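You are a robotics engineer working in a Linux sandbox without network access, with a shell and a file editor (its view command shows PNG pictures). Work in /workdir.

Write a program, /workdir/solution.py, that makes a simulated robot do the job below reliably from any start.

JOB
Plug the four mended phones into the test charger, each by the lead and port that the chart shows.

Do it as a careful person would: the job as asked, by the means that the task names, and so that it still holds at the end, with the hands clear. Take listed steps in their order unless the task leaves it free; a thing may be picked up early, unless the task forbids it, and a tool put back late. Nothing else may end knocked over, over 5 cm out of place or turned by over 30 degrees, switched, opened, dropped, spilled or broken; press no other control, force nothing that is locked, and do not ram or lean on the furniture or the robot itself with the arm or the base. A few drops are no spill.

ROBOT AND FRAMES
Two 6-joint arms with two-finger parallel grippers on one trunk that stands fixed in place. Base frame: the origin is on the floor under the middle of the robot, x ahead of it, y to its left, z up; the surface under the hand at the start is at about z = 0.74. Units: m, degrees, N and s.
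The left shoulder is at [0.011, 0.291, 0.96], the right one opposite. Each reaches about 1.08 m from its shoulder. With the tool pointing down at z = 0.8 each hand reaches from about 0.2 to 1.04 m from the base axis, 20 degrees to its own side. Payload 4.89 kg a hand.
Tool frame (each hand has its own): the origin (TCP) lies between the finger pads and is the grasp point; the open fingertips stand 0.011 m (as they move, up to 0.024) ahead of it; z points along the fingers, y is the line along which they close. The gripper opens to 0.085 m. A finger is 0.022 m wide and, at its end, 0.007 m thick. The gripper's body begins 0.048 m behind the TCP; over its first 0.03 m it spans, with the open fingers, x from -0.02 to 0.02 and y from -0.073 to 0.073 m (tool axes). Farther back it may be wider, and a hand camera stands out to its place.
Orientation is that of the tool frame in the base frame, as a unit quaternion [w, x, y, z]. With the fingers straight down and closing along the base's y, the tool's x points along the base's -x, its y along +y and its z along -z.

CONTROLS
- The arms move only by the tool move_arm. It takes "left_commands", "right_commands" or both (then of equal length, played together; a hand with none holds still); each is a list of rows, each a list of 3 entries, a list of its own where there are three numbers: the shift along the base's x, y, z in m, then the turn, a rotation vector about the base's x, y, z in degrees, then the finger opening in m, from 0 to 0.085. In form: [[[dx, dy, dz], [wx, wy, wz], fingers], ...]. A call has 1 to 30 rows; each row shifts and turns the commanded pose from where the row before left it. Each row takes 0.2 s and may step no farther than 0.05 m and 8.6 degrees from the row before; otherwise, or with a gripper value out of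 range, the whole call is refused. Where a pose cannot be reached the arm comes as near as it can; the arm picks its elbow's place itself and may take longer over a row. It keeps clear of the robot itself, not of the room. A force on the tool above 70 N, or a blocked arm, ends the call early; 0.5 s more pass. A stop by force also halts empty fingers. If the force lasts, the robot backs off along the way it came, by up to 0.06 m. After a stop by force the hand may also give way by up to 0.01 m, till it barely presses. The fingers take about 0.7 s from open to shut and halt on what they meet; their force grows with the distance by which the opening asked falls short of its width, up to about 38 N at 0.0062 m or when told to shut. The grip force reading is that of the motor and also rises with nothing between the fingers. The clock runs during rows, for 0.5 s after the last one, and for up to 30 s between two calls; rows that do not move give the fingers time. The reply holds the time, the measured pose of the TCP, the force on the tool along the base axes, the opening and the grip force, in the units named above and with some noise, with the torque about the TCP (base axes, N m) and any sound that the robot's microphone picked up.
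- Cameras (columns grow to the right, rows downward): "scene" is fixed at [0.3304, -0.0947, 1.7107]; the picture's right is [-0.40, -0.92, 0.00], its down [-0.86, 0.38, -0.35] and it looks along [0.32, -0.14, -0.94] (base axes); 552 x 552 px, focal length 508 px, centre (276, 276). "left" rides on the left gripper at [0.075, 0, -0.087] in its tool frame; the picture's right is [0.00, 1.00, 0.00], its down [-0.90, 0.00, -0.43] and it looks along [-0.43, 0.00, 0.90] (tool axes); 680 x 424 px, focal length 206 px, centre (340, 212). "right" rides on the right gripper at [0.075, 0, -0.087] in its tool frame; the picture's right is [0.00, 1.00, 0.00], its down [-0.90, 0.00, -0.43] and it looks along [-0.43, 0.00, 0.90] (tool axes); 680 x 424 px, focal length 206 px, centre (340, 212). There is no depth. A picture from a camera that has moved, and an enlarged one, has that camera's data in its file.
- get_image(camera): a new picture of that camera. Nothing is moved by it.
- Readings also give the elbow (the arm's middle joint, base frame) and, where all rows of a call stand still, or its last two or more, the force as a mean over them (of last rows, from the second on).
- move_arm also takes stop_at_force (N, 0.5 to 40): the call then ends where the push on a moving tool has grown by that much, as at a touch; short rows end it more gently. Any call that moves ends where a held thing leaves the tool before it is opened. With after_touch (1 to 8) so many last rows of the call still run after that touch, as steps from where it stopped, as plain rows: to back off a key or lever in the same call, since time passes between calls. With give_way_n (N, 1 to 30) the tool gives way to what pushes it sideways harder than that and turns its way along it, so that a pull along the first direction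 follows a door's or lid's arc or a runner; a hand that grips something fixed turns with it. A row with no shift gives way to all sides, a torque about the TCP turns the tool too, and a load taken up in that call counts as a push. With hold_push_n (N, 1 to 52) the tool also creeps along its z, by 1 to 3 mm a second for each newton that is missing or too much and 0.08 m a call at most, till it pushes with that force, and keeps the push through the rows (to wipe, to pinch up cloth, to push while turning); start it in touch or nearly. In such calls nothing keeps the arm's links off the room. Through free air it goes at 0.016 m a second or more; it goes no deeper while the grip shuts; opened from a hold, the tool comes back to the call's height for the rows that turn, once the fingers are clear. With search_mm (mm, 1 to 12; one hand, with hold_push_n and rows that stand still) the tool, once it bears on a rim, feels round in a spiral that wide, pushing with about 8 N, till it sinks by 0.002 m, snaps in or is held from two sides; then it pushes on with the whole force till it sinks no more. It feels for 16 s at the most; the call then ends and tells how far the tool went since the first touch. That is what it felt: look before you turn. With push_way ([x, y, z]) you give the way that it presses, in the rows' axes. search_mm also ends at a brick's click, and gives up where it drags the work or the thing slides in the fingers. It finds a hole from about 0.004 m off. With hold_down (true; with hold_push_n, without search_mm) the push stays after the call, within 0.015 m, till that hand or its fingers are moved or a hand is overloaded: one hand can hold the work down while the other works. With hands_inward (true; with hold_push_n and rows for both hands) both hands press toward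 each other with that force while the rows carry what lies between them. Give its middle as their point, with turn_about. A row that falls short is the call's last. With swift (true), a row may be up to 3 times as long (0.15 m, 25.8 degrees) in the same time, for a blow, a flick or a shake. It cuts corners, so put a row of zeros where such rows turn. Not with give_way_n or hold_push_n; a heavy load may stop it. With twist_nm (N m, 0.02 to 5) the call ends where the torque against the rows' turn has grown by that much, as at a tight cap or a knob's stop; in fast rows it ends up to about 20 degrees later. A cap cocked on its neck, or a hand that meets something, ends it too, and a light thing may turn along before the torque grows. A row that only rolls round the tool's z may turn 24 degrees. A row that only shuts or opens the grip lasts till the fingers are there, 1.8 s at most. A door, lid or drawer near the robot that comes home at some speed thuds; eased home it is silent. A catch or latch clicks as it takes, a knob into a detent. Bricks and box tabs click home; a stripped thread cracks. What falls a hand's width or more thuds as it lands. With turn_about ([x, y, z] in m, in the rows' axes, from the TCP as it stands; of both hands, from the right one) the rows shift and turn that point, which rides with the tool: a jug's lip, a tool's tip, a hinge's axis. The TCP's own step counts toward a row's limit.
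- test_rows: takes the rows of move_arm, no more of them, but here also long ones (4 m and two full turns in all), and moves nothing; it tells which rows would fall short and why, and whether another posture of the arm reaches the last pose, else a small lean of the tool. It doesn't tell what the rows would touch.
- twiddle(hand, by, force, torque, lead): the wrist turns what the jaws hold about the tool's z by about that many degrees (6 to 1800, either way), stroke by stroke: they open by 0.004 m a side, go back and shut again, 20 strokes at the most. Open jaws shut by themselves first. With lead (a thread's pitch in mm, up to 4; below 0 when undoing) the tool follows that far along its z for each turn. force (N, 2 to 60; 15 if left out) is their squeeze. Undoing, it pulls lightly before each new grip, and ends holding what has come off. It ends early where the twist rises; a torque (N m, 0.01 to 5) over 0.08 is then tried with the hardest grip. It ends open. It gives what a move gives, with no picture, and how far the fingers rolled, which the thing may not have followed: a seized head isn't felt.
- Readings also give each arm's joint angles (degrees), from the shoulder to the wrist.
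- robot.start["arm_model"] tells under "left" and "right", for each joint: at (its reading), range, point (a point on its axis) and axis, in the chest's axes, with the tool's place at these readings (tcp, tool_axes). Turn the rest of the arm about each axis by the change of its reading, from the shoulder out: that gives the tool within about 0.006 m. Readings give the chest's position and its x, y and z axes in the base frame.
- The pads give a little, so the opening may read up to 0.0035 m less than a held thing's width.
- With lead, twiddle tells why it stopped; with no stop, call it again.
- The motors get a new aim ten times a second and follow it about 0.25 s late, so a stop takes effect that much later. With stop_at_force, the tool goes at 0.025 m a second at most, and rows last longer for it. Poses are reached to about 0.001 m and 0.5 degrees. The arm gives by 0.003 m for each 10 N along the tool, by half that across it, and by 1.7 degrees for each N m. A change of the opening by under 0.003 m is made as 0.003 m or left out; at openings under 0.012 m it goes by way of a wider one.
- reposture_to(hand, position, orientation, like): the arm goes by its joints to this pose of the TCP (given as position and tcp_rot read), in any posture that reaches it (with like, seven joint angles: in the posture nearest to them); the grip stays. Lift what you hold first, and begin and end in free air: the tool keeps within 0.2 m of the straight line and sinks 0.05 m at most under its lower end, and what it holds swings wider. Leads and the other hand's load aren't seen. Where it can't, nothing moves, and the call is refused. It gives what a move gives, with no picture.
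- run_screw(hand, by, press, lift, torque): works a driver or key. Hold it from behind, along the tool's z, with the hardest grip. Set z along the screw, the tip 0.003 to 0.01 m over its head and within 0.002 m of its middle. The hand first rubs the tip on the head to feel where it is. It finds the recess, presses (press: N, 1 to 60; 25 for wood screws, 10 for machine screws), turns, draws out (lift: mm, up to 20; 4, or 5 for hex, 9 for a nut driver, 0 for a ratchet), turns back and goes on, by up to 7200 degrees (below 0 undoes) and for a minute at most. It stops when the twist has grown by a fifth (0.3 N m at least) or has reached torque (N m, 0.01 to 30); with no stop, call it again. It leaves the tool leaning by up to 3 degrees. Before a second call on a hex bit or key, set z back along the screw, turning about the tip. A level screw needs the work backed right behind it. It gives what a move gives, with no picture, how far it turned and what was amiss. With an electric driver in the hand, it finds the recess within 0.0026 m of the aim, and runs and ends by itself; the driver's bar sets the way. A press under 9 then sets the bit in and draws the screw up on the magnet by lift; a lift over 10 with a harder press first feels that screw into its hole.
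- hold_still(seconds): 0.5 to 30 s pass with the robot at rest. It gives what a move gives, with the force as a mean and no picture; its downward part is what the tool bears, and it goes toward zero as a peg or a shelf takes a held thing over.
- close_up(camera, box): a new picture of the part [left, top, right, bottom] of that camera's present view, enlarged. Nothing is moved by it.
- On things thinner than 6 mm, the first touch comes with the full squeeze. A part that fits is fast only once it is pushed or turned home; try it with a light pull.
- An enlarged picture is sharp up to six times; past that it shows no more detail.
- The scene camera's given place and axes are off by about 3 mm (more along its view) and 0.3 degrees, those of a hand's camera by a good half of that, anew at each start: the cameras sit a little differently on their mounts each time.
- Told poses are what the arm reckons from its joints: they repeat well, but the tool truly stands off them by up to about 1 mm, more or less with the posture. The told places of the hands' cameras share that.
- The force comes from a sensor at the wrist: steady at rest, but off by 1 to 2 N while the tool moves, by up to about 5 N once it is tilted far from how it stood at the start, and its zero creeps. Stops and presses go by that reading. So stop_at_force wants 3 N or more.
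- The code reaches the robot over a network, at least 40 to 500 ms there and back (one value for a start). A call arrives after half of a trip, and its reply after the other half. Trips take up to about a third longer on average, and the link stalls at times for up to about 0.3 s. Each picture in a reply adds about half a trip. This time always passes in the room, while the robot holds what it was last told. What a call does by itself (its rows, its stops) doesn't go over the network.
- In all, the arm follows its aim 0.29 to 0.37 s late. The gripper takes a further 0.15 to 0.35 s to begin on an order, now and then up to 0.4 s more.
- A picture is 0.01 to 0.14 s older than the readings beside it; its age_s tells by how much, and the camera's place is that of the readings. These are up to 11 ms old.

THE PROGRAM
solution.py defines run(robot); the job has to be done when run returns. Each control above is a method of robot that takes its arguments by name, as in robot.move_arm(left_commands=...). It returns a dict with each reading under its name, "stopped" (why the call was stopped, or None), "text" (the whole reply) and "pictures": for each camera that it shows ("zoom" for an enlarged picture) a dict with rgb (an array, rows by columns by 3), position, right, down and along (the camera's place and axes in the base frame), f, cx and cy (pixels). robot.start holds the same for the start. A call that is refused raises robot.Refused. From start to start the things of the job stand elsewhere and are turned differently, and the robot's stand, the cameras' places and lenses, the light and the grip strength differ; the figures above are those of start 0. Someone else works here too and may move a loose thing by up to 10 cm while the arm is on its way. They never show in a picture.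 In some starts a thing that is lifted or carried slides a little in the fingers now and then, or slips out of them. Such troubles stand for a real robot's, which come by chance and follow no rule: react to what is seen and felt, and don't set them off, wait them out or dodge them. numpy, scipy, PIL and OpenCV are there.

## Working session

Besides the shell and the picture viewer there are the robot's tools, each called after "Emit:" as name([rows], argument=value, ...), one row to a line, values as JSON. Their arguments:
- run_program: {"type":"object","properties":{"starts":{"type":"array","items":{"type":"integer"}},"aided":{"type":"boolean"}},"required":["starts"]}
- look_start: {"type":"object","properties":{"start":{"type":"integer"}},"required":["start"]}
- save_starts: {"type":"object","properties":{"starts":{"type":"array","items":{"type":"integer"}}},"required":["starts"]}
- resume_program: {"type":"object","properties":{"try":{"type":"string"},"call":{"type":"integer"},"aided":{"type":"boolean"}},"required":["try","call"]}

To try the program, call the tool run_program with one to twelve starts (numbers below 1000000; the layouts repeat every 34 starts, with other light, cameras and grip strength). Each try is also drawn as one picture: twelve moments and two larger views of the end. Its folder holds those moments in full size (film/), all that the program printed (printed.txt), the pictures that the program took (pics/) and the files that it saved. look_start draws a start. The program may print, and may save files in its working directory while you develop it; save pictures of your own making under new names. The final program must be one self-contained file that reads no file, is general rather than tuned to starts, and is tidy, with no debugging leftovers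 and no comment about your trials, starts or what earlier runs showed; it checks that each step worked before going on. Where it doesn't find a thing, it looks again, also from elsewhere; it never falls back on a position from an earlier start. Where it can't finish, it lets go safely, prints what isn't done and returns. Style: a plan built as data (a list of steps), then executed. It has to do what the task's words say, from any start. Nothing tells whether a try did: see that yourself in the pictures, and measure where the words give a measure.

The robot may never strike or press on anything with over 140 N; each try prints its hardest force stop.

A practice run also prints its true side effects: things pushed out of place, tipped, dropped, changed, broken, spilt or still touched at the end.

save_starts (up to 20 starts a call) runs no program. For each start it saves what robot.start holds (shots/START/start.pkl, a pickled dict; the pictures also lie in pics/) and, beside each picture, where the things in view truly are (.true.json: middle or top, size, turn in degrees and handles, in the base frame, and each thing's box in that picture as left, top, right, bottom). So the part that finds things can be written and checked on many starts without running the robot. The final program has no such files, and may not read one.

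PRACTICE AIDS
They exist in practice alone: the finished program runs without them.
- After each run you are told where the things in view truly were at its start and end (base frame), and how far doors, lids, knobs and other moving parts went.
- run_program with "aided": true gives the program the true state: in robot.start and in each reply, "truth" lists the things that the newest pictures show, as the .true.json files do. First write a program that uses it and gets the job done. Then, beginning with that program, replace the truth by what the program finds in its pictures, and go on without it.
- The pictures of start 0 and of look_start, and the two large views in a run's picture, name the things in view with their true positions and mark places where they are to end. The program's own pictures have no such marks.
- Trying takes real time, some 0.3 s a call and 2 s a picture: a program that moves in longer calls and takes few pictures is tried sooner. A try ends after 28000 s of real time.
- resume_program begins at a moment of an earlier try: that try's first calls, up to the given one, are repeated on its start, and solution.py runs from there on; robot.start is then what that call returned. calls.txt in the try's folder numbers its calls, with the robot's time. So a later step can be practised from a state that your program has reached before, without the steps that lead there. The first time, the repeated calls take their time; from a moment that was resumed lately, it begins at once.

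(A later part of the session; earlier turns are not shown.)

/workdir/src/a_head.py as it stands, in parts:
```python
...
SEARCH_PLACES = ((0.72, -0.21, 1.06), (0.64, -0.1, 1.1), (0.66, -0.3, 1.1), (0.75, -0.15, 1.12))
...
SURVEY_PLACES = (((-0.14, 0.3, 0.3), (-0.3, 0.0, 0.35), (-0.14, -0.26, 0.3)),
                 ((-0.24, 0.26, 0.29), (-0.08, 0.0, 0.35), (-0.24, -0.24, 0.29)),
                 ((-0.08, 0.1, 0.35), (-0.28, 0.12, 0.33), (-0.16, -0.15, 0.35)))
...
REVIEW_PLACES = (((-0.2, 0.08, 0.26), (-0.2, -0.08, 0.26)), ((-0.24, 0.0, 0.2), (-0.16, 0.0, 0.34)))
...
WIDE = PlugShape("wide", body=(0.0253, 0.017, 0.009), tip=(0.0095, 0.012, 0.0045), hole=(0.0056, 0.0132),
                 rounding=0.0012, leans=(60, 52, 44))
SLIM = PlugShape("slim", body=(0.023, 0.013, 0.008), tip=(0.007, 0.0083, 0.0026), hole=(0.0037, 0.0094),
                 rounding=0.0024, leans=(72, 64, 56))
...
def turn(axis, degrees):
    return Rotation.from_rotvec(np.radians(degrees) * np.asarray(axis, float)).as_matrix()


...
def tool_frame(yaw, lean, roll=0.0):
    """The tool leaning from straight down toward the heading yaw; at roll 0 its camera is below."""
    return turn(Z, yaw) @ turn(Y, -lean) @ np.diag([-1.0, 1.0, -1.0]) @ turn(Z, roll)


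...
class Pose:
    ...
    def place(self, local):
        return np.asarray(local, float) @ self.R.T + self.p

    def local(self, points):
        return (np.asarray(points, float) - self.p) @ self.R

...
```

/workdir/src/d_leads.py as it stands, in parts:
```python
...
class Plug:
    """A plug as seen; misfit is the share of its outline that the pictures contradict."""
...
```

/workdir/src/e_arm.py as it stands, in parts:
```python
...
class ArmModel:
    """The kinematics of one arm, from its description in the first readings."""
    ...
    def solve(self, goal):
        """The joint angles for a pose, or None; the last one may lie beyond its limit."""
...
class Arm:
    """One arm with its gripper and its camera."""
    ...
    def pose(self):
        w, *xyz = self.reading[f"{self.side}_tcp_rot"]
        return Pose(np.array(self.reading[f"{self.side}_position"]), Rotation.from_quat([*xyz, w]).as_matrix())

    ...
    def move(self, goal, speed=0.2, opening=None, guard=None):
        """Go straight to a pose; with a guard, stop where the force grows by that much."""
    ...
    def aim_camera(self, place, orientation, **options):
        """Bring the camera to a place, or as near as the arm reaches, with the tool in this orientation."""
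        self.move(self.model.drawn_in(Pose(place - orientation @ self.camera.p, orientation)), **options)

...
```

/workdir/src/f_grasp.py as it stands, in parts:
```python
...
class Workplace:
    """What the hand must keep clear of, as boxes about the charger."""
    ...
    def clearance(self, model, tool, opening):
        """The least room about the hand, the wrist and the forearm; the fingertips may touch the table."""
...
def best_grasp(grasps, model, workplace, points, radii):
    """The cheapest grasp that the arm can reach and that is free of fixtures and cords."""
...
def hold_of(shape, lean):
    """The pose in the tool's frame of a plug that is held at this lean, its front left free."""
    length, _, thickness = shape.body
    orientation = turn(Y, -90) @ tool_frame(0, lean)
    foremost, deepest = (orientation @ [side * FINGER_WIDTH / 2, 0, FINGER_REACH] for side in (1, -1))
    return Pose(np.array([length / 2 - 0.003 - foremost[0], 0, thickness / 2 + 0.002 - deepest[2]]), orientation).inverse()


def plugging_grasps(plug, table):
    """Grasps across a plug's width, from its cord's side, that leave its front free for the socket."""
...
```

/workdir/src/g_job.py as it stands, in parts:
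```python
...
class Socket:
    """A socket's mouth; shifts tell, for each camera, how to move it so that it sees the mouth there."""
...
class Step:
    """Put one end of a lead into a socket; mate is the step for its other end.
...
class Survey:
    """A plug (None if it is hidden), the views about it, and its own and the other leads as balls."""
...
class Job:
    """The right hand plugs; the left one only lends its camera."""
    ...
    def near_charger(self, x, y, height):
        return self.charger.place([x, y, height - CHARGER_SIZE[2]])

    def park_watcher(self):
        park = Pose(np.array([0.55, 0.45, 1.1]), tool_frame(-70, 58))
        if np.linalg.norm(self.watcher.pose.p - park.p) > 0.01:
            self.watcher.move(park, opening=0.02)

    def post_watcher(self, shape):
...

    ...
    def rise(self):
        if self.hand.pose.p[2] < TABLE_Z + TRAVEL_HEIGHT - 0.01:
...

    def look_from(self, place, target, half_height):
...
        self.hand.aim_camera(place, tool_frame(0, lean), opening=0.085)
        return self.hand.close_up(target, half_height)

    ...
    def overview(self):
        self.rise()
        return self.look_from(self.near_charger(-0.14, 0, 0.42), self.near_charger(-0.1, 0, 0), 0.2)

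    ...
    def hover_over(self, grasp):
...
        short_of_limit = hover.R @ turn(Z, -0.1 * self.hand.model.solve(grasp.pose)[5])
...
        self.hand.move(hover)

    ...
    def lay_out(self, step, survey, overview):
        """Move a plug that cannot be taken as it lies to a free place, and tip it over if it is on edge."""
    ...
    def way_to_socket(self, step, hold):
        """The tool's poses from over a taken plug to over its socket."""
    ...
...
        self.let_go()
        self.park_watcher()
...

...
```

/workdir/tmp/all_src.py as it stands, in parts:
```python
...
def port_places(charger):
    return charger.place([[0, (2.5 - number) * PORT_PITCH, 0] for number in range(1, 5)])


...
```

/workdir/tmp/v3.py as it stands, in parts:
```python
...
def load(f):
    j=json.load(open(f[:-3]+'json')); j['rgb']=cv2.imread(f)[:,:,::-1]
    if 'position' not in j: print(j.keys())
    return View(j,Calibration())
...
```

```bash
        """Bring the left camera to where it looks along the row of sockets of a shape, a little from behind."""
        x, yaw = (0.055, -70) if shape is WIDE else (0.1, -80)
        self.watcher.aim_camera(self.near_charger(x, 0.33, 0.29), self.charger.R @ tool_frame(yaw, 58))

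    def aloft(self, pose):
        """A pose over this one at which the hand is clear of the phones and their cords."""
        return self.hand.model.drawn_in(Pose(np.r_[pose.p[:2], TABLE_Z + TRAVEL_HEIGHT], pose.R))

    def rise(self):
        if self.hand.pose.p[2] < TABLE_Z + TRAVEL_HEIGHT - 0.01:
            self.hand.move(self.aloft(self.hand.pose))

    def look_from(self, place, target, half_height):
        lean = np.degrees(np.arctan2(target[0] - place[0], place[2] - target[2])) - 6
        self.hand.aim_camera(place, tool_frame(0, lean), opening=0.085)
        return self.hand.close_up(target, half_height)

    def find_fixture(self):
        """Find the charger and the phones' sockets, and how the right camera sits on its mount."""
        for place in SEARCH_PLACES:
            self.hand.move(Pose(np.array(place), tool_frame(0, 0)), opening=0.085)
            view = self.hand.picture()
            charger = find_charger(view)
            note("charger", charger and charger.p)  #dbg
            if charger is None:
                continue
            self.hand.calibration.gains = self.hand.calibration.gains * colour_gains(view, charger)
            target, views = charger.place([0.045, 0, 0.06]), []
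            for lean, roll in ((10, -70), (12, 0), (10, 70), (25, 140), (35, 0)):
                orientation = tool_frame(0, lean, roll)
                self.hand.aim_camera(target - orientation @ [-0.027, 0, 0.27], orientation)
                views.append(self.hand.close_up(target, 0.14))
            fixture = adjust_fixture(views, charger, find_phone_sockets(views, charger))
            note("fixture", fixture and (fixture[0].p, heading_of(fixture[0].R[:, 0]), fixture[1], fixture[2]))  #dbg
            colours = fixture and phone_colours(views[-1], *fixture[:2])
            if colours:
                self.charger, places, self.hand.calibration.mount = fixture
                self.phones = dict(zip(colours, places))
                self.workplace = Workplace(self.charger, places)
                return
        raise Trouble("the charger and the phones were not found")

    def find_chart(self):
        for y, height in ((0.05, 0.32), (-0.05, 0.3), (0.12, 0.36), (0.0, 0.4)):
            self.hand.aim_camera(self.near_charger(-0.22, y, height), tool_frame(0, 62))
            chart = read_chart(self.hand.close_up(self.near_charger(0.22, y + 0.04, 0.18), 0.24), self.charger)
            note("chart", chart)  #dbg
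            if chart:
                return chart
        raise Trouble("the chart could not be read")

    def make_plan(self):
        """Two steps for each line of the chart."""
        self.park_watcher()
        self.find_fixture()
        plan = []
        for number, lead, colour in self.find_chart():
            wide = Step(lead, Socket(f"port {number}", WIDE, Pose(port_places(self.charger)[number - 1], self.charger.R)))
            slim = Step(lead, Socket(f"the {colour} phone", SLIM, Pose(self.phones[colour], self.charger.R)))
            wide.mate, slim.mate = slim, wide
            plan += [wide, slim]
        return plan

    def sight_row(self, row):
        """Note where the left camera sees a row of sockets; what most of them tell stands in for a miss."""
        self.post_watcher(row[0].shape)
        views = [self.watcher.close_up(socket.pose.p, 0.03) for socket in row]
        shifts = [socket.shift_in(view, 0.018) for socket, view in zip(row, views)]
        common = np.median([shift for shift in shifts if shift is not None] or [np.zeros(3)], axis=0)
        for socket, view in zip(row, views):
            view.camera = view.camera.shifted(common)
            rest = socket.shift_in(view, 0.005)
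            socket.shifts["left"] = common + rest if rest is not None and np.linalg.norm(rest) < 0.0012 else common
            note("sight left", socket.name, 1000 * common, rest is not None and 1000 * rest)  #dbg

    def sight_sockets(self, sockets):
        """See each socket with both cameras, from where they will see its plug."""
        rows = [sorted((socket for socket in sockets if socket.shape is shape), key=lambda socket: socket.pose.p[1])
                for shape in (SLIM, WIDE)]
        for row in rows:
            self.sight_row(row)
        self.watcher.calibration.gains = colour_gains(self.watcher.picture(), self.charger)
        self.park_watcher()
        for socket in rows[0] + rows[1]:
            over = socket.plug_pose(0.07) @ hold_of(socket.shape, socket.shape.leans[0]).inverse()
            if abs(over.p[2] - self.hand.pose.p[2]) > 0.02:
                self.hand.move(Pose(np.r_[over.p[:2], self.hand.pose.p[2]], over.R), opening=0.03)
            self.hand.move(over)
            shift = socket.shift_in(self.hand.close_up(socket.pose.p, 0.03), 0.005)
            socket.shifts["right"] = shift if shift is not None and np.linalg.norm(shift) < 0.002 else np.zeros(3)
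            note("sight right", socket.name, shift is not None and 1000 * shift)  #dbg
        self.hand.shift(-0.05 * self.charger.R[:, 0])

    def near_view(self, arm, socket, target):
        """A close view of a plug at a socket, true to where that camera saw the socket."""
        view = arm.close_up(target, 0.035)
        view.camera = view.camera.shifted(socket.shifts[arm.side])
        view.strictness = 0.6 if arm is self.watcher else 0.8
        if arm is self.watcher:
            view.blinds = finger_boxes(self.hand.pose, self.hand.width)[:1]
        return view

    def review(self, plan):
        """See how each plug that was tried stands in its socket; where one is missed, look once more."""
        doubtful, views = [step for step in plan if step.tries], []
        for places in REVIEW_PLACES:
            if not doubtful:
                return
            self.rise()
            views += [self.look_from(self.near_charger(*place), self.near_charger(0.04, 0, 0.105), 0.115) for place in places]
            for step in doubtful:
                seated = step.socket.seated
                plug = fit_plug(views, step.lead, step.socket.shape, seated)
                sunk, *aside = seated.local(plug.pose.p)
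                stands = plug.misfit < 0.45 and np.linalg.norm(aside) < 0.005 and plug.pose.R[2, 0] < -0.95
                step.gap = -sunk if stands and -sunk < step.socket.shape.tip[0] + 0.001 else None
                if plug.misfit < 0.7 and (plug.misfit > 0.25 or not step.done or abs(sunk) > 0.0012 or np.linalg.norm(aside) > 0.002): show("review", views, step.lead, plug); note("  review", step, round(plug.misfit, 2), (1000 * seated.local(plug.pose.p)).round(1))  #dbg
            note("review", [str(step) for step in doubtful if not step.done])  #dbg
            doubtful = [step for step in doubtful if not step.done]

    # ------------------------------------------------------------ finding a plug

    def on_bench(self, points):
        """Which points lie where a lead can lie, and not on the chart or the things aside."""
        x, y, _ = np.moveaxis(self.charger.local(points), -1, 0)
        return (x < 0.13) & (x > -0.4) & (y < 0.262) & (y > -0.45)

    def overview(self):
        self.rise()
        return self.look_from(self.near_charger(-0.14, 0, 0.42), self.near_charger(-0.1, 0, 0), 0.2)

    def bench_places(self, view, mask):
        places = view.on_plane(np.argwhere(mask)[:, ::-1], self.workplace.table * Z)
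        return places[self.on_bench(places)]

    def next_step(self, steps, overview):
        """The rest of a lead that is begun, else the wide end of the lead that lies uppermost."""
        def burden(step):
            pixel_size = overview.pixel_size(self.near_charger(-0.1, 0, 0))
            covered = len(self.bench_places(overview, covered_parts(overview, step.lead, pixel_size)))
            return step.tries // 5, not step.mate.done, round(covered * pixel_size ** 2 / 4e-5), -step.socket.pose.p[1]

        return min(steps, key=burden)

    def where_to_look(self, step, overview):
        """The middle of the loose plugs of a lead, else of the whole lead, and how far to look about it."""
        pixel_size = overview.pixel_size(self.near_charger(-0.1, 0, 0))
        places = self.bench_places(overview, thickness_map(overview, step.lead, pixel_size) > 0.0033 / pixel_size)
        if step.anchor is not None:
            plugged = overview.on_plane(overview.project(step.anchor - 0.015 * Z), self.workplace.table * Z)
            places = places[np.linalg.norm(places - plugged, axis=1) > 0.045]
        if len(places) < 5 or step.tries % 3 == 0:
            places = self.bench_places(overview, overview.masks[step.lead])
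        if len(places) < 5:
            return self.near_charger(-0.1, 0, 0), 0.3
        low, high = places.min(axis=0), places.max(axis=0)
        return (low + high) / 2, max(((high - low) / 2).max() + 0.05, 0.09)

    def survey(self, step, focus, half):
        """Look at a place from three sides and find the plug for a step."""
        middle = self.charger.local(focus)[1]
        views = [self.look_from(self.near_charger(x, np.clip(middle + y, -0.21 + 0.12 * (y >= 0), 0.34), height), focus, half)
                 for x, y, height in SURVEY_PLACES[(step.tries - 1) % len(SURVEY_PLACES)]]
        balls = {}
        for lead in LEAD_COLOURS:
            points, radii = lead_points(views, lead, focus)
            balls[lead] = points[self.on_bench(points)], radii[self.on_bench(points)]
        own, shape, table = balls.pop(step.lead), step.socket.shape, self.workplace.table
        keep("survey", (step.lead, shape.name, views, focus))  #dbg
        spots = [spot for spot in thick_spots(*own) if step.anchor is None or np.linalg.norm(spot - step.anchor + 0.015 * Z) > 0.025]
        plugs = []
        for spot in spots[:3]:
            plug = plug_at(views, step.lead, shape, own[0], spot, table)
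            rival = plug_at(views, step.lead, SLIM, own[0], spot, table).misfit if shape is WIDE else 1.0
            note("  spot", round(plug.misfit, 2), round(rival, 2), tell(plug))  #dbg
            if plug.misfit < min(rival, 0.35):
                plugs.append(plug)
        others = tuple(np.concatenate(part) for part in zip(*balls.values()))
        return Survey(min(plugs, key=lambda plug: plug.misfit, default=None), views, own, others)

    def find_plug(self, step, overview):
        """Survey a lead, and once more from near if its plug was at the edge of the views."""
        focus, half = self.where_to_look(step, overview)
        survey = self.survey(step, focus, half)
        if survey.plug and np.linalg.norm(survey.plug.pose.p - focus) > 0.05:
            survey = self.survey(step, survey.plug.pose.p, 0.09)
        if survey.plug: show("survey", survey.views, step.lead, survey.plug)  #dbg
        return survey

    # ------------------------------------------------------------ taking and laying down

    def hover_over(self, grasp):
        hover = grasp.pose.backed_off(HOVER)
        short_of_limit = hover.R @ turn(Z, -0.1 * self.hand.model.solve(grasp.pose)[5])
        self.hand.move(self.aloft(Pose(hover.p, short_of_limit)), opening=grasp.opening)
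        self.hand.move(hover)

    def close_on(self, grasp):
        """Go down gently about a thing, and shut the fingers."""
        self.hand.move(grasp.pose.backed_off(0.02), speed=0.12, opening=grasp.opening)
        low = lowest_fingertip(grasp.pose, grasp.opening) < self.workplace.table + 0.001
        if self.hand.feel(grasp.pose.p - self.hand.pose.p - 0.002 * low * Z, 4, 0.008):
            if self.hand.pose.p[2] > grasp.pose.p[2] + 0.003:
                note("  early", self.hand.pose.p - grasp.pose.p)  #dbg
                self.hand.move(self.hand.pose.backed_off(0.05), speed=0.08)
                raise Trouble("the fingers came down on something")
            self.hand.play([(0.0006 * Z, np.zeros(3))])
        self.hand.grip(0.0)
        note("  closed", self.hand.width, (1000 * (self.hand.pose.p - grasp.pose.p)).round(1))  #dbg

    def let_go(self):
        """Open a little and draw the fingers back along themselves."""
        self.hand.grip(min(self.hand.width + 0.01, 0.085))
        self.hand.move(self.hand.pose.backed_off(0.05), speed=0.08)

    def carry(self, pose):
        """Move with a lead in the fingers; stop if its cord is caught or it is lost."""
        width = self.hand.width
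        self.hand.move(pose, speed=0.12, guard=SNAG_FORCE)
        if self.hand.width < width / 2:
            raise Trouble("the lead slipped out of the fingers")

    def put_back(self, way):
        """Go back through the poses of a carry, and leave the lead where it began."""
        with suppress(Trouble):
            self.park_watcher()
            for pose in reversed(way[1:]):
                self.hand.move(pose, speed=0.12)
            self.hand.move(way[0].shifted(0.015 * Z), speed=0.12)
            self.hand.feel(-0.013 * Z, 4, 0.015)
        self.let_go()

    def holds_squarely(self, shape):
        return abs(self.hand.width - shape.body[1] - 0.0001) < 0.001

    def take(self, step, survey, grasp):
        """Take a plug, if it still lies there; give its pose in the tool's frame."""
        plug = survey.plug
        self.hover_over(grasp)
        view = self.hand.close_up(plug.pose.p, 0.04)
        again = fit_plug(survey.views + [view], step.lead, plug.shape, plug.pose, (0.002, 0.001), table=self.workplace.table)
        misfit = outline_misfit([view], step.lead, plug.shape, again.pose)[0]
        show("hover", [view], step.lead, again); note("  hover", round(misfit, 2), tell(again))  #dbg
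        if misfit > 0.35:
            raise Trouble("the plug no longer lies where it was seen")
        grasp.pose = grasp.pose.shifted(again.pose.p - plug.pose.p)
        step.balked = True
        self.close_on(grasp)
        if not self.holds_squarely(plug.shape):
            self.let_go()
            raise Trouble("the fingers did not get the plug by its sides")
        step.balked = False
        hold = self.hand.pose.inverse() @ again.pose
        along = unit(hold.R[:, 0] * [1, 0, 1])
        return Pose(hold.p * [1, 0, 1], np.column_stack([along, Y, np.cross(along, Y)]))

    def loose_grasp(self, step, survey):
        """Any grasp by which to move a plug: of itself, else of its cord."""
        plug, table, model = survey.plug, self.workplace.table, self.hand.model
        points, radii = survey.own
        if plug:
            breadth = np.abs(level_frame(plug.pose.p, plug.pose.R[:, 0]).R[:, 1] @ plug.pose.R) @ plug.shape.body
            grasp = best_grasp(pinches(plug.pose.p, plug.pose.R[:, 0], breadth, table), model, self.workplace, *survey.about_plug())
            if grasp and abs(plug.pose.R[2, 0]) < 0.8:
                return grasp
            end = plug.pose.p
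        elif len(points) > 10 and step.tries > 1:
            lengths = lengths_along(points, points[np.argmin(radii)] if step.anchor is None else step.anchor)
            end = points[np.argmax(np.where(np.isfinite(lengths), lengths, 0))]
        else:
            raise Trouble("its plug is not to be seen")
        grasp = best_grasp(cord_pinches(points, radii, end, table), model, self.workplace, *survey.about_cord())
        if grasp is None:
            raise Trouble("the lead cannot be taken as it lies")
        return grasp

    def lay_places(self, step, survey, tipping):
        """Poses on the bench for a plug, each with a cost.

        A cord that stands in a port rolls its free plug by as much as it is led aside, so a
        slim plug is to lie toward the side that takes its roll away.
        """
        if step.socket.shape is WIDE:
            now = self.charger.local(survey.plug.pose.p)[1] if survey.plug else 0
            return [(Pose(self.near_charger(x, y, 0), self.charger.R @ turn(Z, heading)), 0.03 * abs(y - now) + abs(heading) / 1e4)
                    for x, y, heading in product((-0.07, -0.1, -0.13), np.arange(-0.24, 0.17, 0.02), (0, -40, 40))]
        foot = step.mate.socket.pose.shifted(-CHARGER_SIZE[2] * Z) @ Pose(np.zeros(3), turn(Z, 180))
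        best = -0.4 * tipping
        if survey.plug and not tipping:
            best = np.clip(heading_of(foot.local(survey.plug.pose.p)), -10, 30) + np.clip(survey.plug.roll, -25, 25)
        return [(foot @ Pose(np.zeros(3), turn(Z, side)) @ Pose(reach * X, turn(Z, heading)),
                 0.0004 * abs(side - best) + 0.1 * (0.22 - reach) + abs(heading) / 1e4)
                for side, reach, heading in product(range(-45, 46, 5), (0.22, 0.19, 0.16), (0, -30, -60, 30))]

    def lay_pose(self, step, survey, overview, grasp, tipping):
        """The tool's pose that lays a plug where the hand has room and other leads are not near."""
        table, opening = self.workplace.table, self.hand.width + 0.01
        taken = [[9, 9, 9], *self.bench_places(overview, overview.other_leads(step.lead))]
        if step.anchor is None and survey.plug:
            taken += list(survey.own[0][np.linalg.norm(survey.own[0] - survey.plug.pose.p, axis=1) > 0.04])
        tree = cKDTree(np.array(taken)[:, :2])

        def cost(entry):
            place, extra = entry
            return extra - min(tree.query(place.place([[-0.012, 0, 0], [0.008, 0, 0]])[:, :2])[0].min(), 0.024)

        hold = self.hand.pose.inverse() @ grasp.part
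        for place, _ in sorted(self.lay_places(step, survey, tipping), key=cost):
            part = place @ Pose(-grasp.behind * X, turn(X, tipping))
            if self.charger.local(part.p)[0] < -0.25 or (
                    step.anchor is not None and np.linalg.norm(part.p - step.anchor) + grasp.behind > TETHER):
                continue
            tool = part @ hold.inverse()
            tool = tool.shifted(Z * (table + 0.001 - lowest_fingertip(tool, opening)))
            if self.workplace.admits(self.hand.model, tool, opening):
                note("  lay_pose", self.charger.local(part.p).round(3), round(heading_of(part.R[:, 0])), tipping)  #dbg
                return tool
        raise Trouble("there is no room to lay the plug")

    def lay_out(self, step, survey, overview):
        """Move a plug that cannot be taken as it lies to a free place, and tip it over if it is on edge."""
        grasp, way = self.loose_grasp(step, survey), []
        note("  lay_out", round(grasp.behind, 3), round(grasp.cost, 1))  #dbg
        step.balked = False
        self.hover_over(grasp)
        self.close_on(grasp)
        try:
            if self.hand.width < 0.001:
                raise Trouble("the fingers did not get the lead")
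            on_edge = not grasp.behind and self.hand.width < step.socket.shape.body[2] + 0.002
            tool = self.lay_pose(step, survey, overview, grasp, step.tipping * on_edge)
            step.tipping *= -1 if on_edge else 1
            start = self.hand.pose
            lift = Z * (0.04 if self.charger.local(start.p)[0] < -0.05 else 0.1)
            for pose in (start.shifted(lift), tool.shifted(lift), tool.shifted(0.012 * Z)):
                way.append(self.hand.pose)
                self.carry(self.hand.model.drawn_in(pose))
            self.hand.feel(-0.012 * Z, 4, 0.015)
        except Trouble:
            self.put_back(way) if way else self.let_go()
            raise
        self.let_go()

    def way_to_socket(self, step, hold):
        """The tool's poses from over a taken plug to over its socket."""
        over = step.socket.plug_pose(INSPECTION_HEIGHT) @ hold.inverse()
        start, table = self.hand.pose, self.workplace.table

        def at(x, y, height, orientation):
            return Pose(np.r_[step.socket.pose.place([x, y, 0])[:2], table + height], orientation)

        if step.anchor is None:
            return [self.hand.model.drawn_in(start.shifted(0.12 * Z)), at(-0.19, 0.05, TRAVEL_HEIGHT, start.R),
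                    at(-0.19, 0.05, TRAVEL_HEIGHT, over.R), at(-0.19, 0.05, over.p[2] - table, over.R), over]
        ahead, between, _ = step.socket.pose.local(step.anchor) * [1, 0.5, 1]
        ahead = min(ahead, 0) - 0.065
        return [start.shifted(0.06 * Z), at(ahead, between, 0.18, start.R), at(ahead, between, 0.2, over.R),
                at(-0.07, 0, over.p[2] - table, over.R), over]

    # ------------------------------------------------------------ plugging

    def inspect(self, step, hold):
        """How the plug sits in the fingers, by both cameras; a small tilt is not believed."""
        shape = step.socket.shape
        views = [self.near_view(arm, step.socket, (self.hand.pose @ hold).p) for arm in (self.hand, self.watcher)]
        tool = self.hand.pose_in(views[0])
        guess = tool @ hold
        keep("inspect", (step.lead, shape.name, views, guess, tool))  #dbg
        plug = fit_plug(views, step.lead, shape, guess, freedom=HELD)
        note("  tilt", turn_between(guess.R, plug.pose.R).round(1))  #dbg
        if np.linalg.norm(turn_between(guess.R, plug.pose.R)) < 7.5:
            plug = fit_plug(views, step.lead, shape, guess, freedom=HELD * [1, 1, 1, 1, 0.05, 1])
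        misfits = outline_misfit(views, step.lead, shape, plug.pose)
        show("inspect", views, step.lead, plug); note("  inspect", misfits.round(2), (1000 * guess.local(plug.pose.p)).round(1), turn_between(guess.R, plug.pose.R).round(1), tell(plug).split("|")[-1])  #dbg
        if not misfits[0] < 0.3:
            raise Trouble("the plug is not to be seen in the fingers")
        return tool.inverse() @ plug.pose

    def line_up(self, step, hold):
        """Stand the plug upright over its socket; give its pose in the tool's frame."""
        for _ in range(3):
            if not self.holds_squarely(step.socket.shape):
                raise Trouble("the plug has slipped in the fingers")
            hold = self.inspect(step, hold)
            if self.workplace.clearance(self.hand.model, step.socket.seated @ hold.inverse(), self.hand.width) < -0.003:
                raise Trouble("the plug sits askew in the fingers")
            over = step.socket.plug_pose(INSPECTION_HEIGHT) @ hold.inverse()
            if np.linalg.norm(turn_between(self.hand.pose.R, over.R)) < 5:
                break
            self.hand.move(over, speed=0.08)
        return hold

    def depth(self, socket, hold):
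        """How far the held plug's tip is below a socket's mouth."""
        return socket.plug_pose(0).p[2] - (self.hand.pose @ hold).p[2]

    def push(self, socket, hold, force):
        """Push the plug down; tell whether it is home: it snapped, or came to a firm stop at the right depth."""
        tip = socket.shape.tip[0]
        firm = self.hand.feel(-Z * (tip - self.depth(socket, hold) + force / 1200), force, 0.006)
        note("  push", force, (1000 * socket.plug_pose(0).local((self.hand.pose @ hold).p)).round(1), self.hand.reading.get("heard"), self.hand.width)  #dbg
        return self.hand.heard("snap") or (firm and force > 30 and abs(self.depth(socket, hold) - tip) < 0.0025)

    def push_home(self, step, hold):
        """Try the socket's middle, then places about it, till the plug goes in."""
        socket = step.socket
        for offsets in PROBES:
            hold = self.line_up(step, hold)
            self.hand.settle(socket.plug_pose(0.003) @ hold.inverse())
            for aside in np.diff(offsets, axis=0, prepend=0):
                if aside.any():
                    self.hand.nudge(socket.pose.R @ [*aside, 0])
                if self.push(socket, hold, 20) or (self.depth(socket, hold) > 0.0014 and self.push(socket, hold, 34)):
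                    return
                slid = self.depth(socket, hold) > 0.005
                self.hand.nudge(Z * (self.depth(socket, hold) + 0.003))
                if slid:
                    break
            self.hand.move(socket.plug_pose(INSPECTION_HEIGHT) @ hold.inverse(), speed=0.05)
        raise Trouble("the plug does not go in")

    def leave_socket(self):
        self.let_go()
        self.park_watcher()
        self.hand.shift(-0.08 * self.charger.R[:, 0], guard=SNAG_FORCE)

    def press_again(self, step):
        """Take a plug that stands in its socket short of home, and push it on."""
        socket, shape = step.socket, step.socket.shape
        hold = hold_of(shape, shape.leans[0])
        plug = socket.seated.shifted(step.gap * Z)
        grasp = Grasp(plug @ hold.inverse(), shape.body[1] + 0.012, 0, plug)
        self.hover_over(grasp)
        self.close_on(grasp)
        if self.holds_squarely(shape):
            self.push(socket, hold, 40)
        self.leave_socket()

    def plug_in(self, step, overview):
        survey = self.find_plug(step, overview)
        grasps = plugging_grasps(survey.plug, self.workplace.table) if survey.plug and not step.balked else []
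        grasp = grasps and best_grasp(grasps, self.hand.model, self.workplace, *survey.about_plug())
        note("  grasp", grasp and (round(grasp.cost, 1), grasp.opening))  #dbg
        if not grasp:
            self.lay_out(step, survey, overview)
            return
        hold, way = self.take(step, survey, grasp), []
        try:
            for pose in self.way_to_socket(step, hold):
                way.append(self.hand.pose)
                self.carry(pose)
            way.append(self.hand.pose)
            self.post_watcher(step.socket.shape)
            self.push_home(step, hold)
        except Trouble:
            self.put_back(way)
            raise
        self.leave_socket()

    def recover(self):
        """After a mishap, draw the empty hand a little toward the free room before the charger."""
        with suppress(Trouble):
            self.park_watcher()
        with suppress(Trouble):
            self.hand.shift(0.04 * unit(self.near_charger(-0.2, 0, 0.4) - self.hand.pose.p), speed=0.08)

    def carry_out(self, plan):
        """Work at the open steps, looking after each try at what is done, till none is left."""
        self.sight_sockets([step.socket for step in plan])
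        idle = 0
        while idle < 4:
            idle += 1
            try:
                self.review(plan)
                steps = [step for step in plan if not step.done and step.tries < MOST_TRIES
                         and (step.socket.shape is WIDE or step.mate.done)]
                if not steps:
                    return
                overview = self.overview()
                step = self.next_step(steps, overview)
                note("STEP", step, step.tries, clock(self.hand))  #dbg
                step.tries, idle = step.tries + 1, 0
                self.plug_in(step, overview) if step.gap is None else self.press_again(step)
            except Trouble as trouble:
                print(f"{trouble}")  #dbg
                note("  TROUBLE", trouble)  #dbg
                self.recover()


def run(robot):
    robot = watched(robot)  #dbg
    job = Job(robot)
    try:
        plan = job.make_plan()
        job.carry_out(plan)
    except Trouble as trouble:
        print(f"Not done: {trouble}.")
        return
    for step in plan:
        if not step.done:
            print(f"Not done: {step}.")
E
sed -i 's/CAP = 1500/CAP = 3300/' dbg.py
sed -i 's/roll {np.degrees(np.arcsin(abs(R\[2,1\]))):.0f}/roll {plug.roll:.0f}/' dbg.py
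python3 build.py; python3 -m pyflakes solution.py 2>&1 | head; cat tmp/t6.py
```

```text
1582 lines
python3.13: No module named pyflakes
exec(open('/workdir/dev.py').read())
os.chdir('/workdir/tmp')
# kinematic dry run: all moves of the set-up and of one carry, no pictures
class Fake:
    class Refused(Exception): pass
    def __init__(s,n):
        s.start=pickle.load(open(f'/workdir/shots/{n}/start.pkl','rb')); s.r=dict(s.start); s.m={h:ArmModel(s.start,h) for h in ('left','right')}; s.rows=0
    def move_arm(s,**k):
        h='left' if 'left_commands' in k else 'right'; r=s.r=dict(s.r,stopped=None)
        w,*v=r[h+'_tcp_rot']; P=Pose(np.array(r[h+'_position']),Rotation.from_quat([*v,w]).as_matrix())
        for d,t,o in k[h+'_commands']:
            assert np.linalg.norm(d)<=.05 and np.linalg.norm(t)<=8.6
            P=Pose(P.p+d,Rotation.from_rotvec(np.radians(t)).as_matrix()@P.R); s.rows+=1
            q=s.m[h].solve(P)
            if q is None or abs(q[5])>175: print('  unreachable row',h,P.p,q)
        x,y,z,w=Rotation.from_matrix(P.R).as_quat(); r[h+'_tcp_rot']=[w,x,y,z]; r[h+'_position']=P.p; r[h+'_width']=o
        r[h+'_joint angles']=np.insert(q,2,0); return r
for n,c in ((0,[.726,-.165,.776]),(0,[.826,-.265,.776]),(0,[.826,-.165,.776]),(0,[.726,-.265,.776])):
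    f=Fake(n); j=Job(watched(f)); j.park_watcher(); j.charger=ch=Pose(np.array(c),np.eye(3)); H=j.hand
    ph=ch.place([[.077,y,.11] for y in (.123,.041,-.041,-.123)]); j.workplace=Workplace(ch,ph)
    for p in SEARCH_PLACES: H.move(Pose(np.array(p),tool_frame(0,0)))
    for lean, roll in ((10, -70), (12, 0), (10, 70), (25, 140), (35, 0)):
        o=tool_frame(0, lean, roll); H.aim_camera(ch.place([0.045, 0, 0.06]) - o @ [-0.027, 0, 0.27], o)
    H.aim_camera(j.near_charger(-0.22,.05,.32), tool_frame(0, 62))
    j.post_watcher(); print('post',j.watcher.joints,j.watcher.pose.p); j.park_watcher()
    port=Socket('p',WIDE,Pose(port_places(ch)[0],ch.R)); phone=Socket('q',SLIM,Pose(ph[0],ch.R))
    for sock,head in ((port,20),(port,-40),(phone,-135),(phone,90)):
        H.aim_camera(j.near_charger(-.12,-.16,.35),tool_frame(0,0))
        pl=Plug(sock.shape,Pose(j.near_charger(-.1,.05,.0045),turn(Z,head)),0)
        g=best_grasp(plugging_grasps(pl,.74),H.model,j.workplace,np.zeros((0,3)),np.zeros(0)); j.hover_over(g); H.move(g.pose)
        for p in j.way_to_socket(Step('red',sock,port),hold_of(sock.shape,sock.shape.leans[0])): H.move(p)
        print(head,g.cost,H.joints,f.rows)
```

```bash
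cd /workdir; cat > tmp/t6.py <<'E'
exec(open('/workdir/dev.py').read())
os.chdir('/workdir/tmp')
def note(*a): pass
class Fake:
    class Refused(Exception): pass
    def __init__(s,n):
        s.start=pickle.load(open(f'/workdir/shots/{n}/start.pkl','rb')); s.r=dict(s.start); s.m={h:ArmModel(s.start,h) for h in ('left','right')}; s.rows=0; s.w=None; s.low=9; s.bad=0
    def move_arm(s,**k):
        h='left' if 'left_commands' in k else 'right'; r=s.r=dict(s.r,stopped=None)
        w,*v=r[h+'_tcp_rot']; P=Pose(np.array(r[h+'_position']),Rotation.from_quat([*v,w]).as_matrix()); q=None
        for i,(d,t,o) in enumerate(k[h+'_commands']):
            assert np.linalg.norm(d)<=.05 and np.linalg.norm(t)<=8.6
            P=Pose(P.p+d,Rotation.from_rotvec(np.radians(t)).as_matrix()@P.R); s.rows+=1
            if i%2 and i<len(k[h+'_commands'])-1: continue
            q=s.m[h].solve(P)
            if q is None or abs(q[5])>175: s.bad+=1
            elif h=='right' and s.w: s.low=min(s.low,s.w.clearance(s.m[h],P,o))
        x,y,z,w=Rotation.from_matrix(P.R).as_quat(); r[h+'_tcp_rot']=[w,x,y,z]; r[h+'_position']=P.p; r[h+'_width']=o if o else 0.008
        if q is not None: r[h+'_joint angles']=np.insert(q,2,0)
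        return r
    def rep(s,*a):
        if s.bad or s.low<0.0005 or '-v' in sys.argv: print('  ',*a,'unreachable rows' if s.bad else 'ok',s.bad,'clear',round(s.low,3))
        s.low=9; s.bad=0
Arm.close_up=lambda *a: None
none=(np.zeros((0,3)),np.zeros(0))
for n,c in ((0,[.726,-.165,.776]),(0,[.826,-.265,.776]),(0,[.826,-.165,.776]),(0,[.726,-.265,.776])):
    print(c)
    f=Fake(n); j=Job(f); j.park_watcher(); j.charger=ch=Pose(np.array(c),np.eye(3)); H=j.hand
    ph=ch.place([[.077,y,.11] for y in (.123,.041,-.041,-.123)]); f.w=j.workplace=Workplace(ch,ph)
    H.move(Pose(np.array(SEARCH_PLACES[0]),tool_frame(0,0)))
    H.aim_camera(j.near_charger(-0.22,.05,.32), tool_frame(0, 62))
    for sh in (SLIM,WIDE): j.post_watcher(sh); print('  post',ch.local((j.watcher.pose@j.watcher.camera).p),j.watcher.joints)
    j.park_watcher(); f.rep('setup')
    for places in REVIEW_PLACES:
        for p in places: j.look_from(j.near_charger(*p), j.near_charger(0.04, 0, 0.105),.1); f.rep('review',p)
    j.overview(); f.rep('overview')
    for fx,fy in ((-.15,0),(0,-.25),(-.05,.23),(-.24,-.1)):
        for S in SURVEY_PLACES:
            j.overview()
            for x,y,h in S: j.look_from(j.near_charger(x, np.clip(fy + y, -0.21 + 0.12 * (y >= 0), 0.34), h), j.near_charger(fx,fy,0), .1); f.rep('survey',fx,fy,x,y)
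    j.bench_places=lambda *a: np.zeros((0,3))
    class OV: other_leads=lambda s,c: None
    for k,kp in ((0,1),(3,2),(2,3)):
        wide=Step('red',Socket('p',WIDE,Pose(port_places(ch)[k],ch.R))); slim=Step('red',Socket('q',SLIM,Pose(ph[kp],ch.R))); wide.mate,slim.mate=slim,wide
        for st,head,pos,roll in ((wide,20,(-.1,.05),0),(wide,77,(-.13,.2),0),(wide,-10,(0,-.25),0),(slim,-135,(-.15,.02),0),(slim,100,(-.1,.1),90),(slim,-160,(-.2,-.05),90),(slim,-160,(-.2,-.05),-20)):
            wide.gap=0 if st is slim else None
            pl=Plug(st.socket.shape,Pose(j.near_charger(*pos,.0045 if not roll else .0065),turn(Z,head)@turn(X,roll)),0); sv=Survey(pl,[],none,none)
            j.overview()
            g=best_grasp(plugging_grasps(pl,.74),H.model,j.workplace,*none)
            if g:
                j.hover_over(g); H.move(g.pose)
                for p in j.way_to_socket(st,hold_of(st.socket.shape,st.socket.shape.leans[0])): H.move(p)
                j.leave_socket(); j.rise(); f.rep('carry',k,head,pos,roll); j.overview()
            elif abs(roll)<30: print('   no grasp',k,head,pos,roll)
            try: j.lay_out(st,sv,OV()); j.rise()
            except Trouble as t: print('   trouble',t,k,head,pos)
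            f.rep('lay',k,head,pos,roll)
        for st in (wide,slim):
            st.gap=0.004; j.overview(); j.press_again(st); j.rise(); f.rep('press',k,st.socket.name)
E
time timeout 550 python3 tmp/t6.py
```

```text
[0.726, -0.165, 0.776]
  post [0.1   0.33  0.254] [  2.348   43.1713  65.583  127.622   34.0542 -67.6029]
  post [0.055 0.33  0.254] [  2.8872  37.8207  78.2551 147.9575  38.6089 -51.4984]
   carry 0 -10 (0, -0.25) 0 unreachable rows 2 clear 0.009
[0.826, -0.265, 0.776]
  post [0.0823 0.3393 0.254 ] [  8.2141  63.3076  29.5254 119.3883  36.3249 -58.2054]
  post [0.055 0.33  0.254] [  9.5645  57.8126  42.7937 138.8909  42.454  -43.0857]
[0.826, -0.165, 0.776]
  post [0.1   0.33  0.254] [  2.0767  60.4762  33.1644 112.1279  33.9673 -68.0619]
  post [0.055 0.33  0.254] [  2.5287  51.4721  53.4236 136.3947  38.4206 -51.9878]
[0.726, -0.265, 0.776]
  post [0.1   0.33  0.254] [  9.7497  48.9055  57.4963 134.7864  37.0331 -55.9244]
  post [0.055 0.33  0.254] [ 10.8708  43.3162  70.2039 152.9008  43.2726 -41.59  ]
real	0m33.724s
user	0m33.572s
sys	0m0.148s
```

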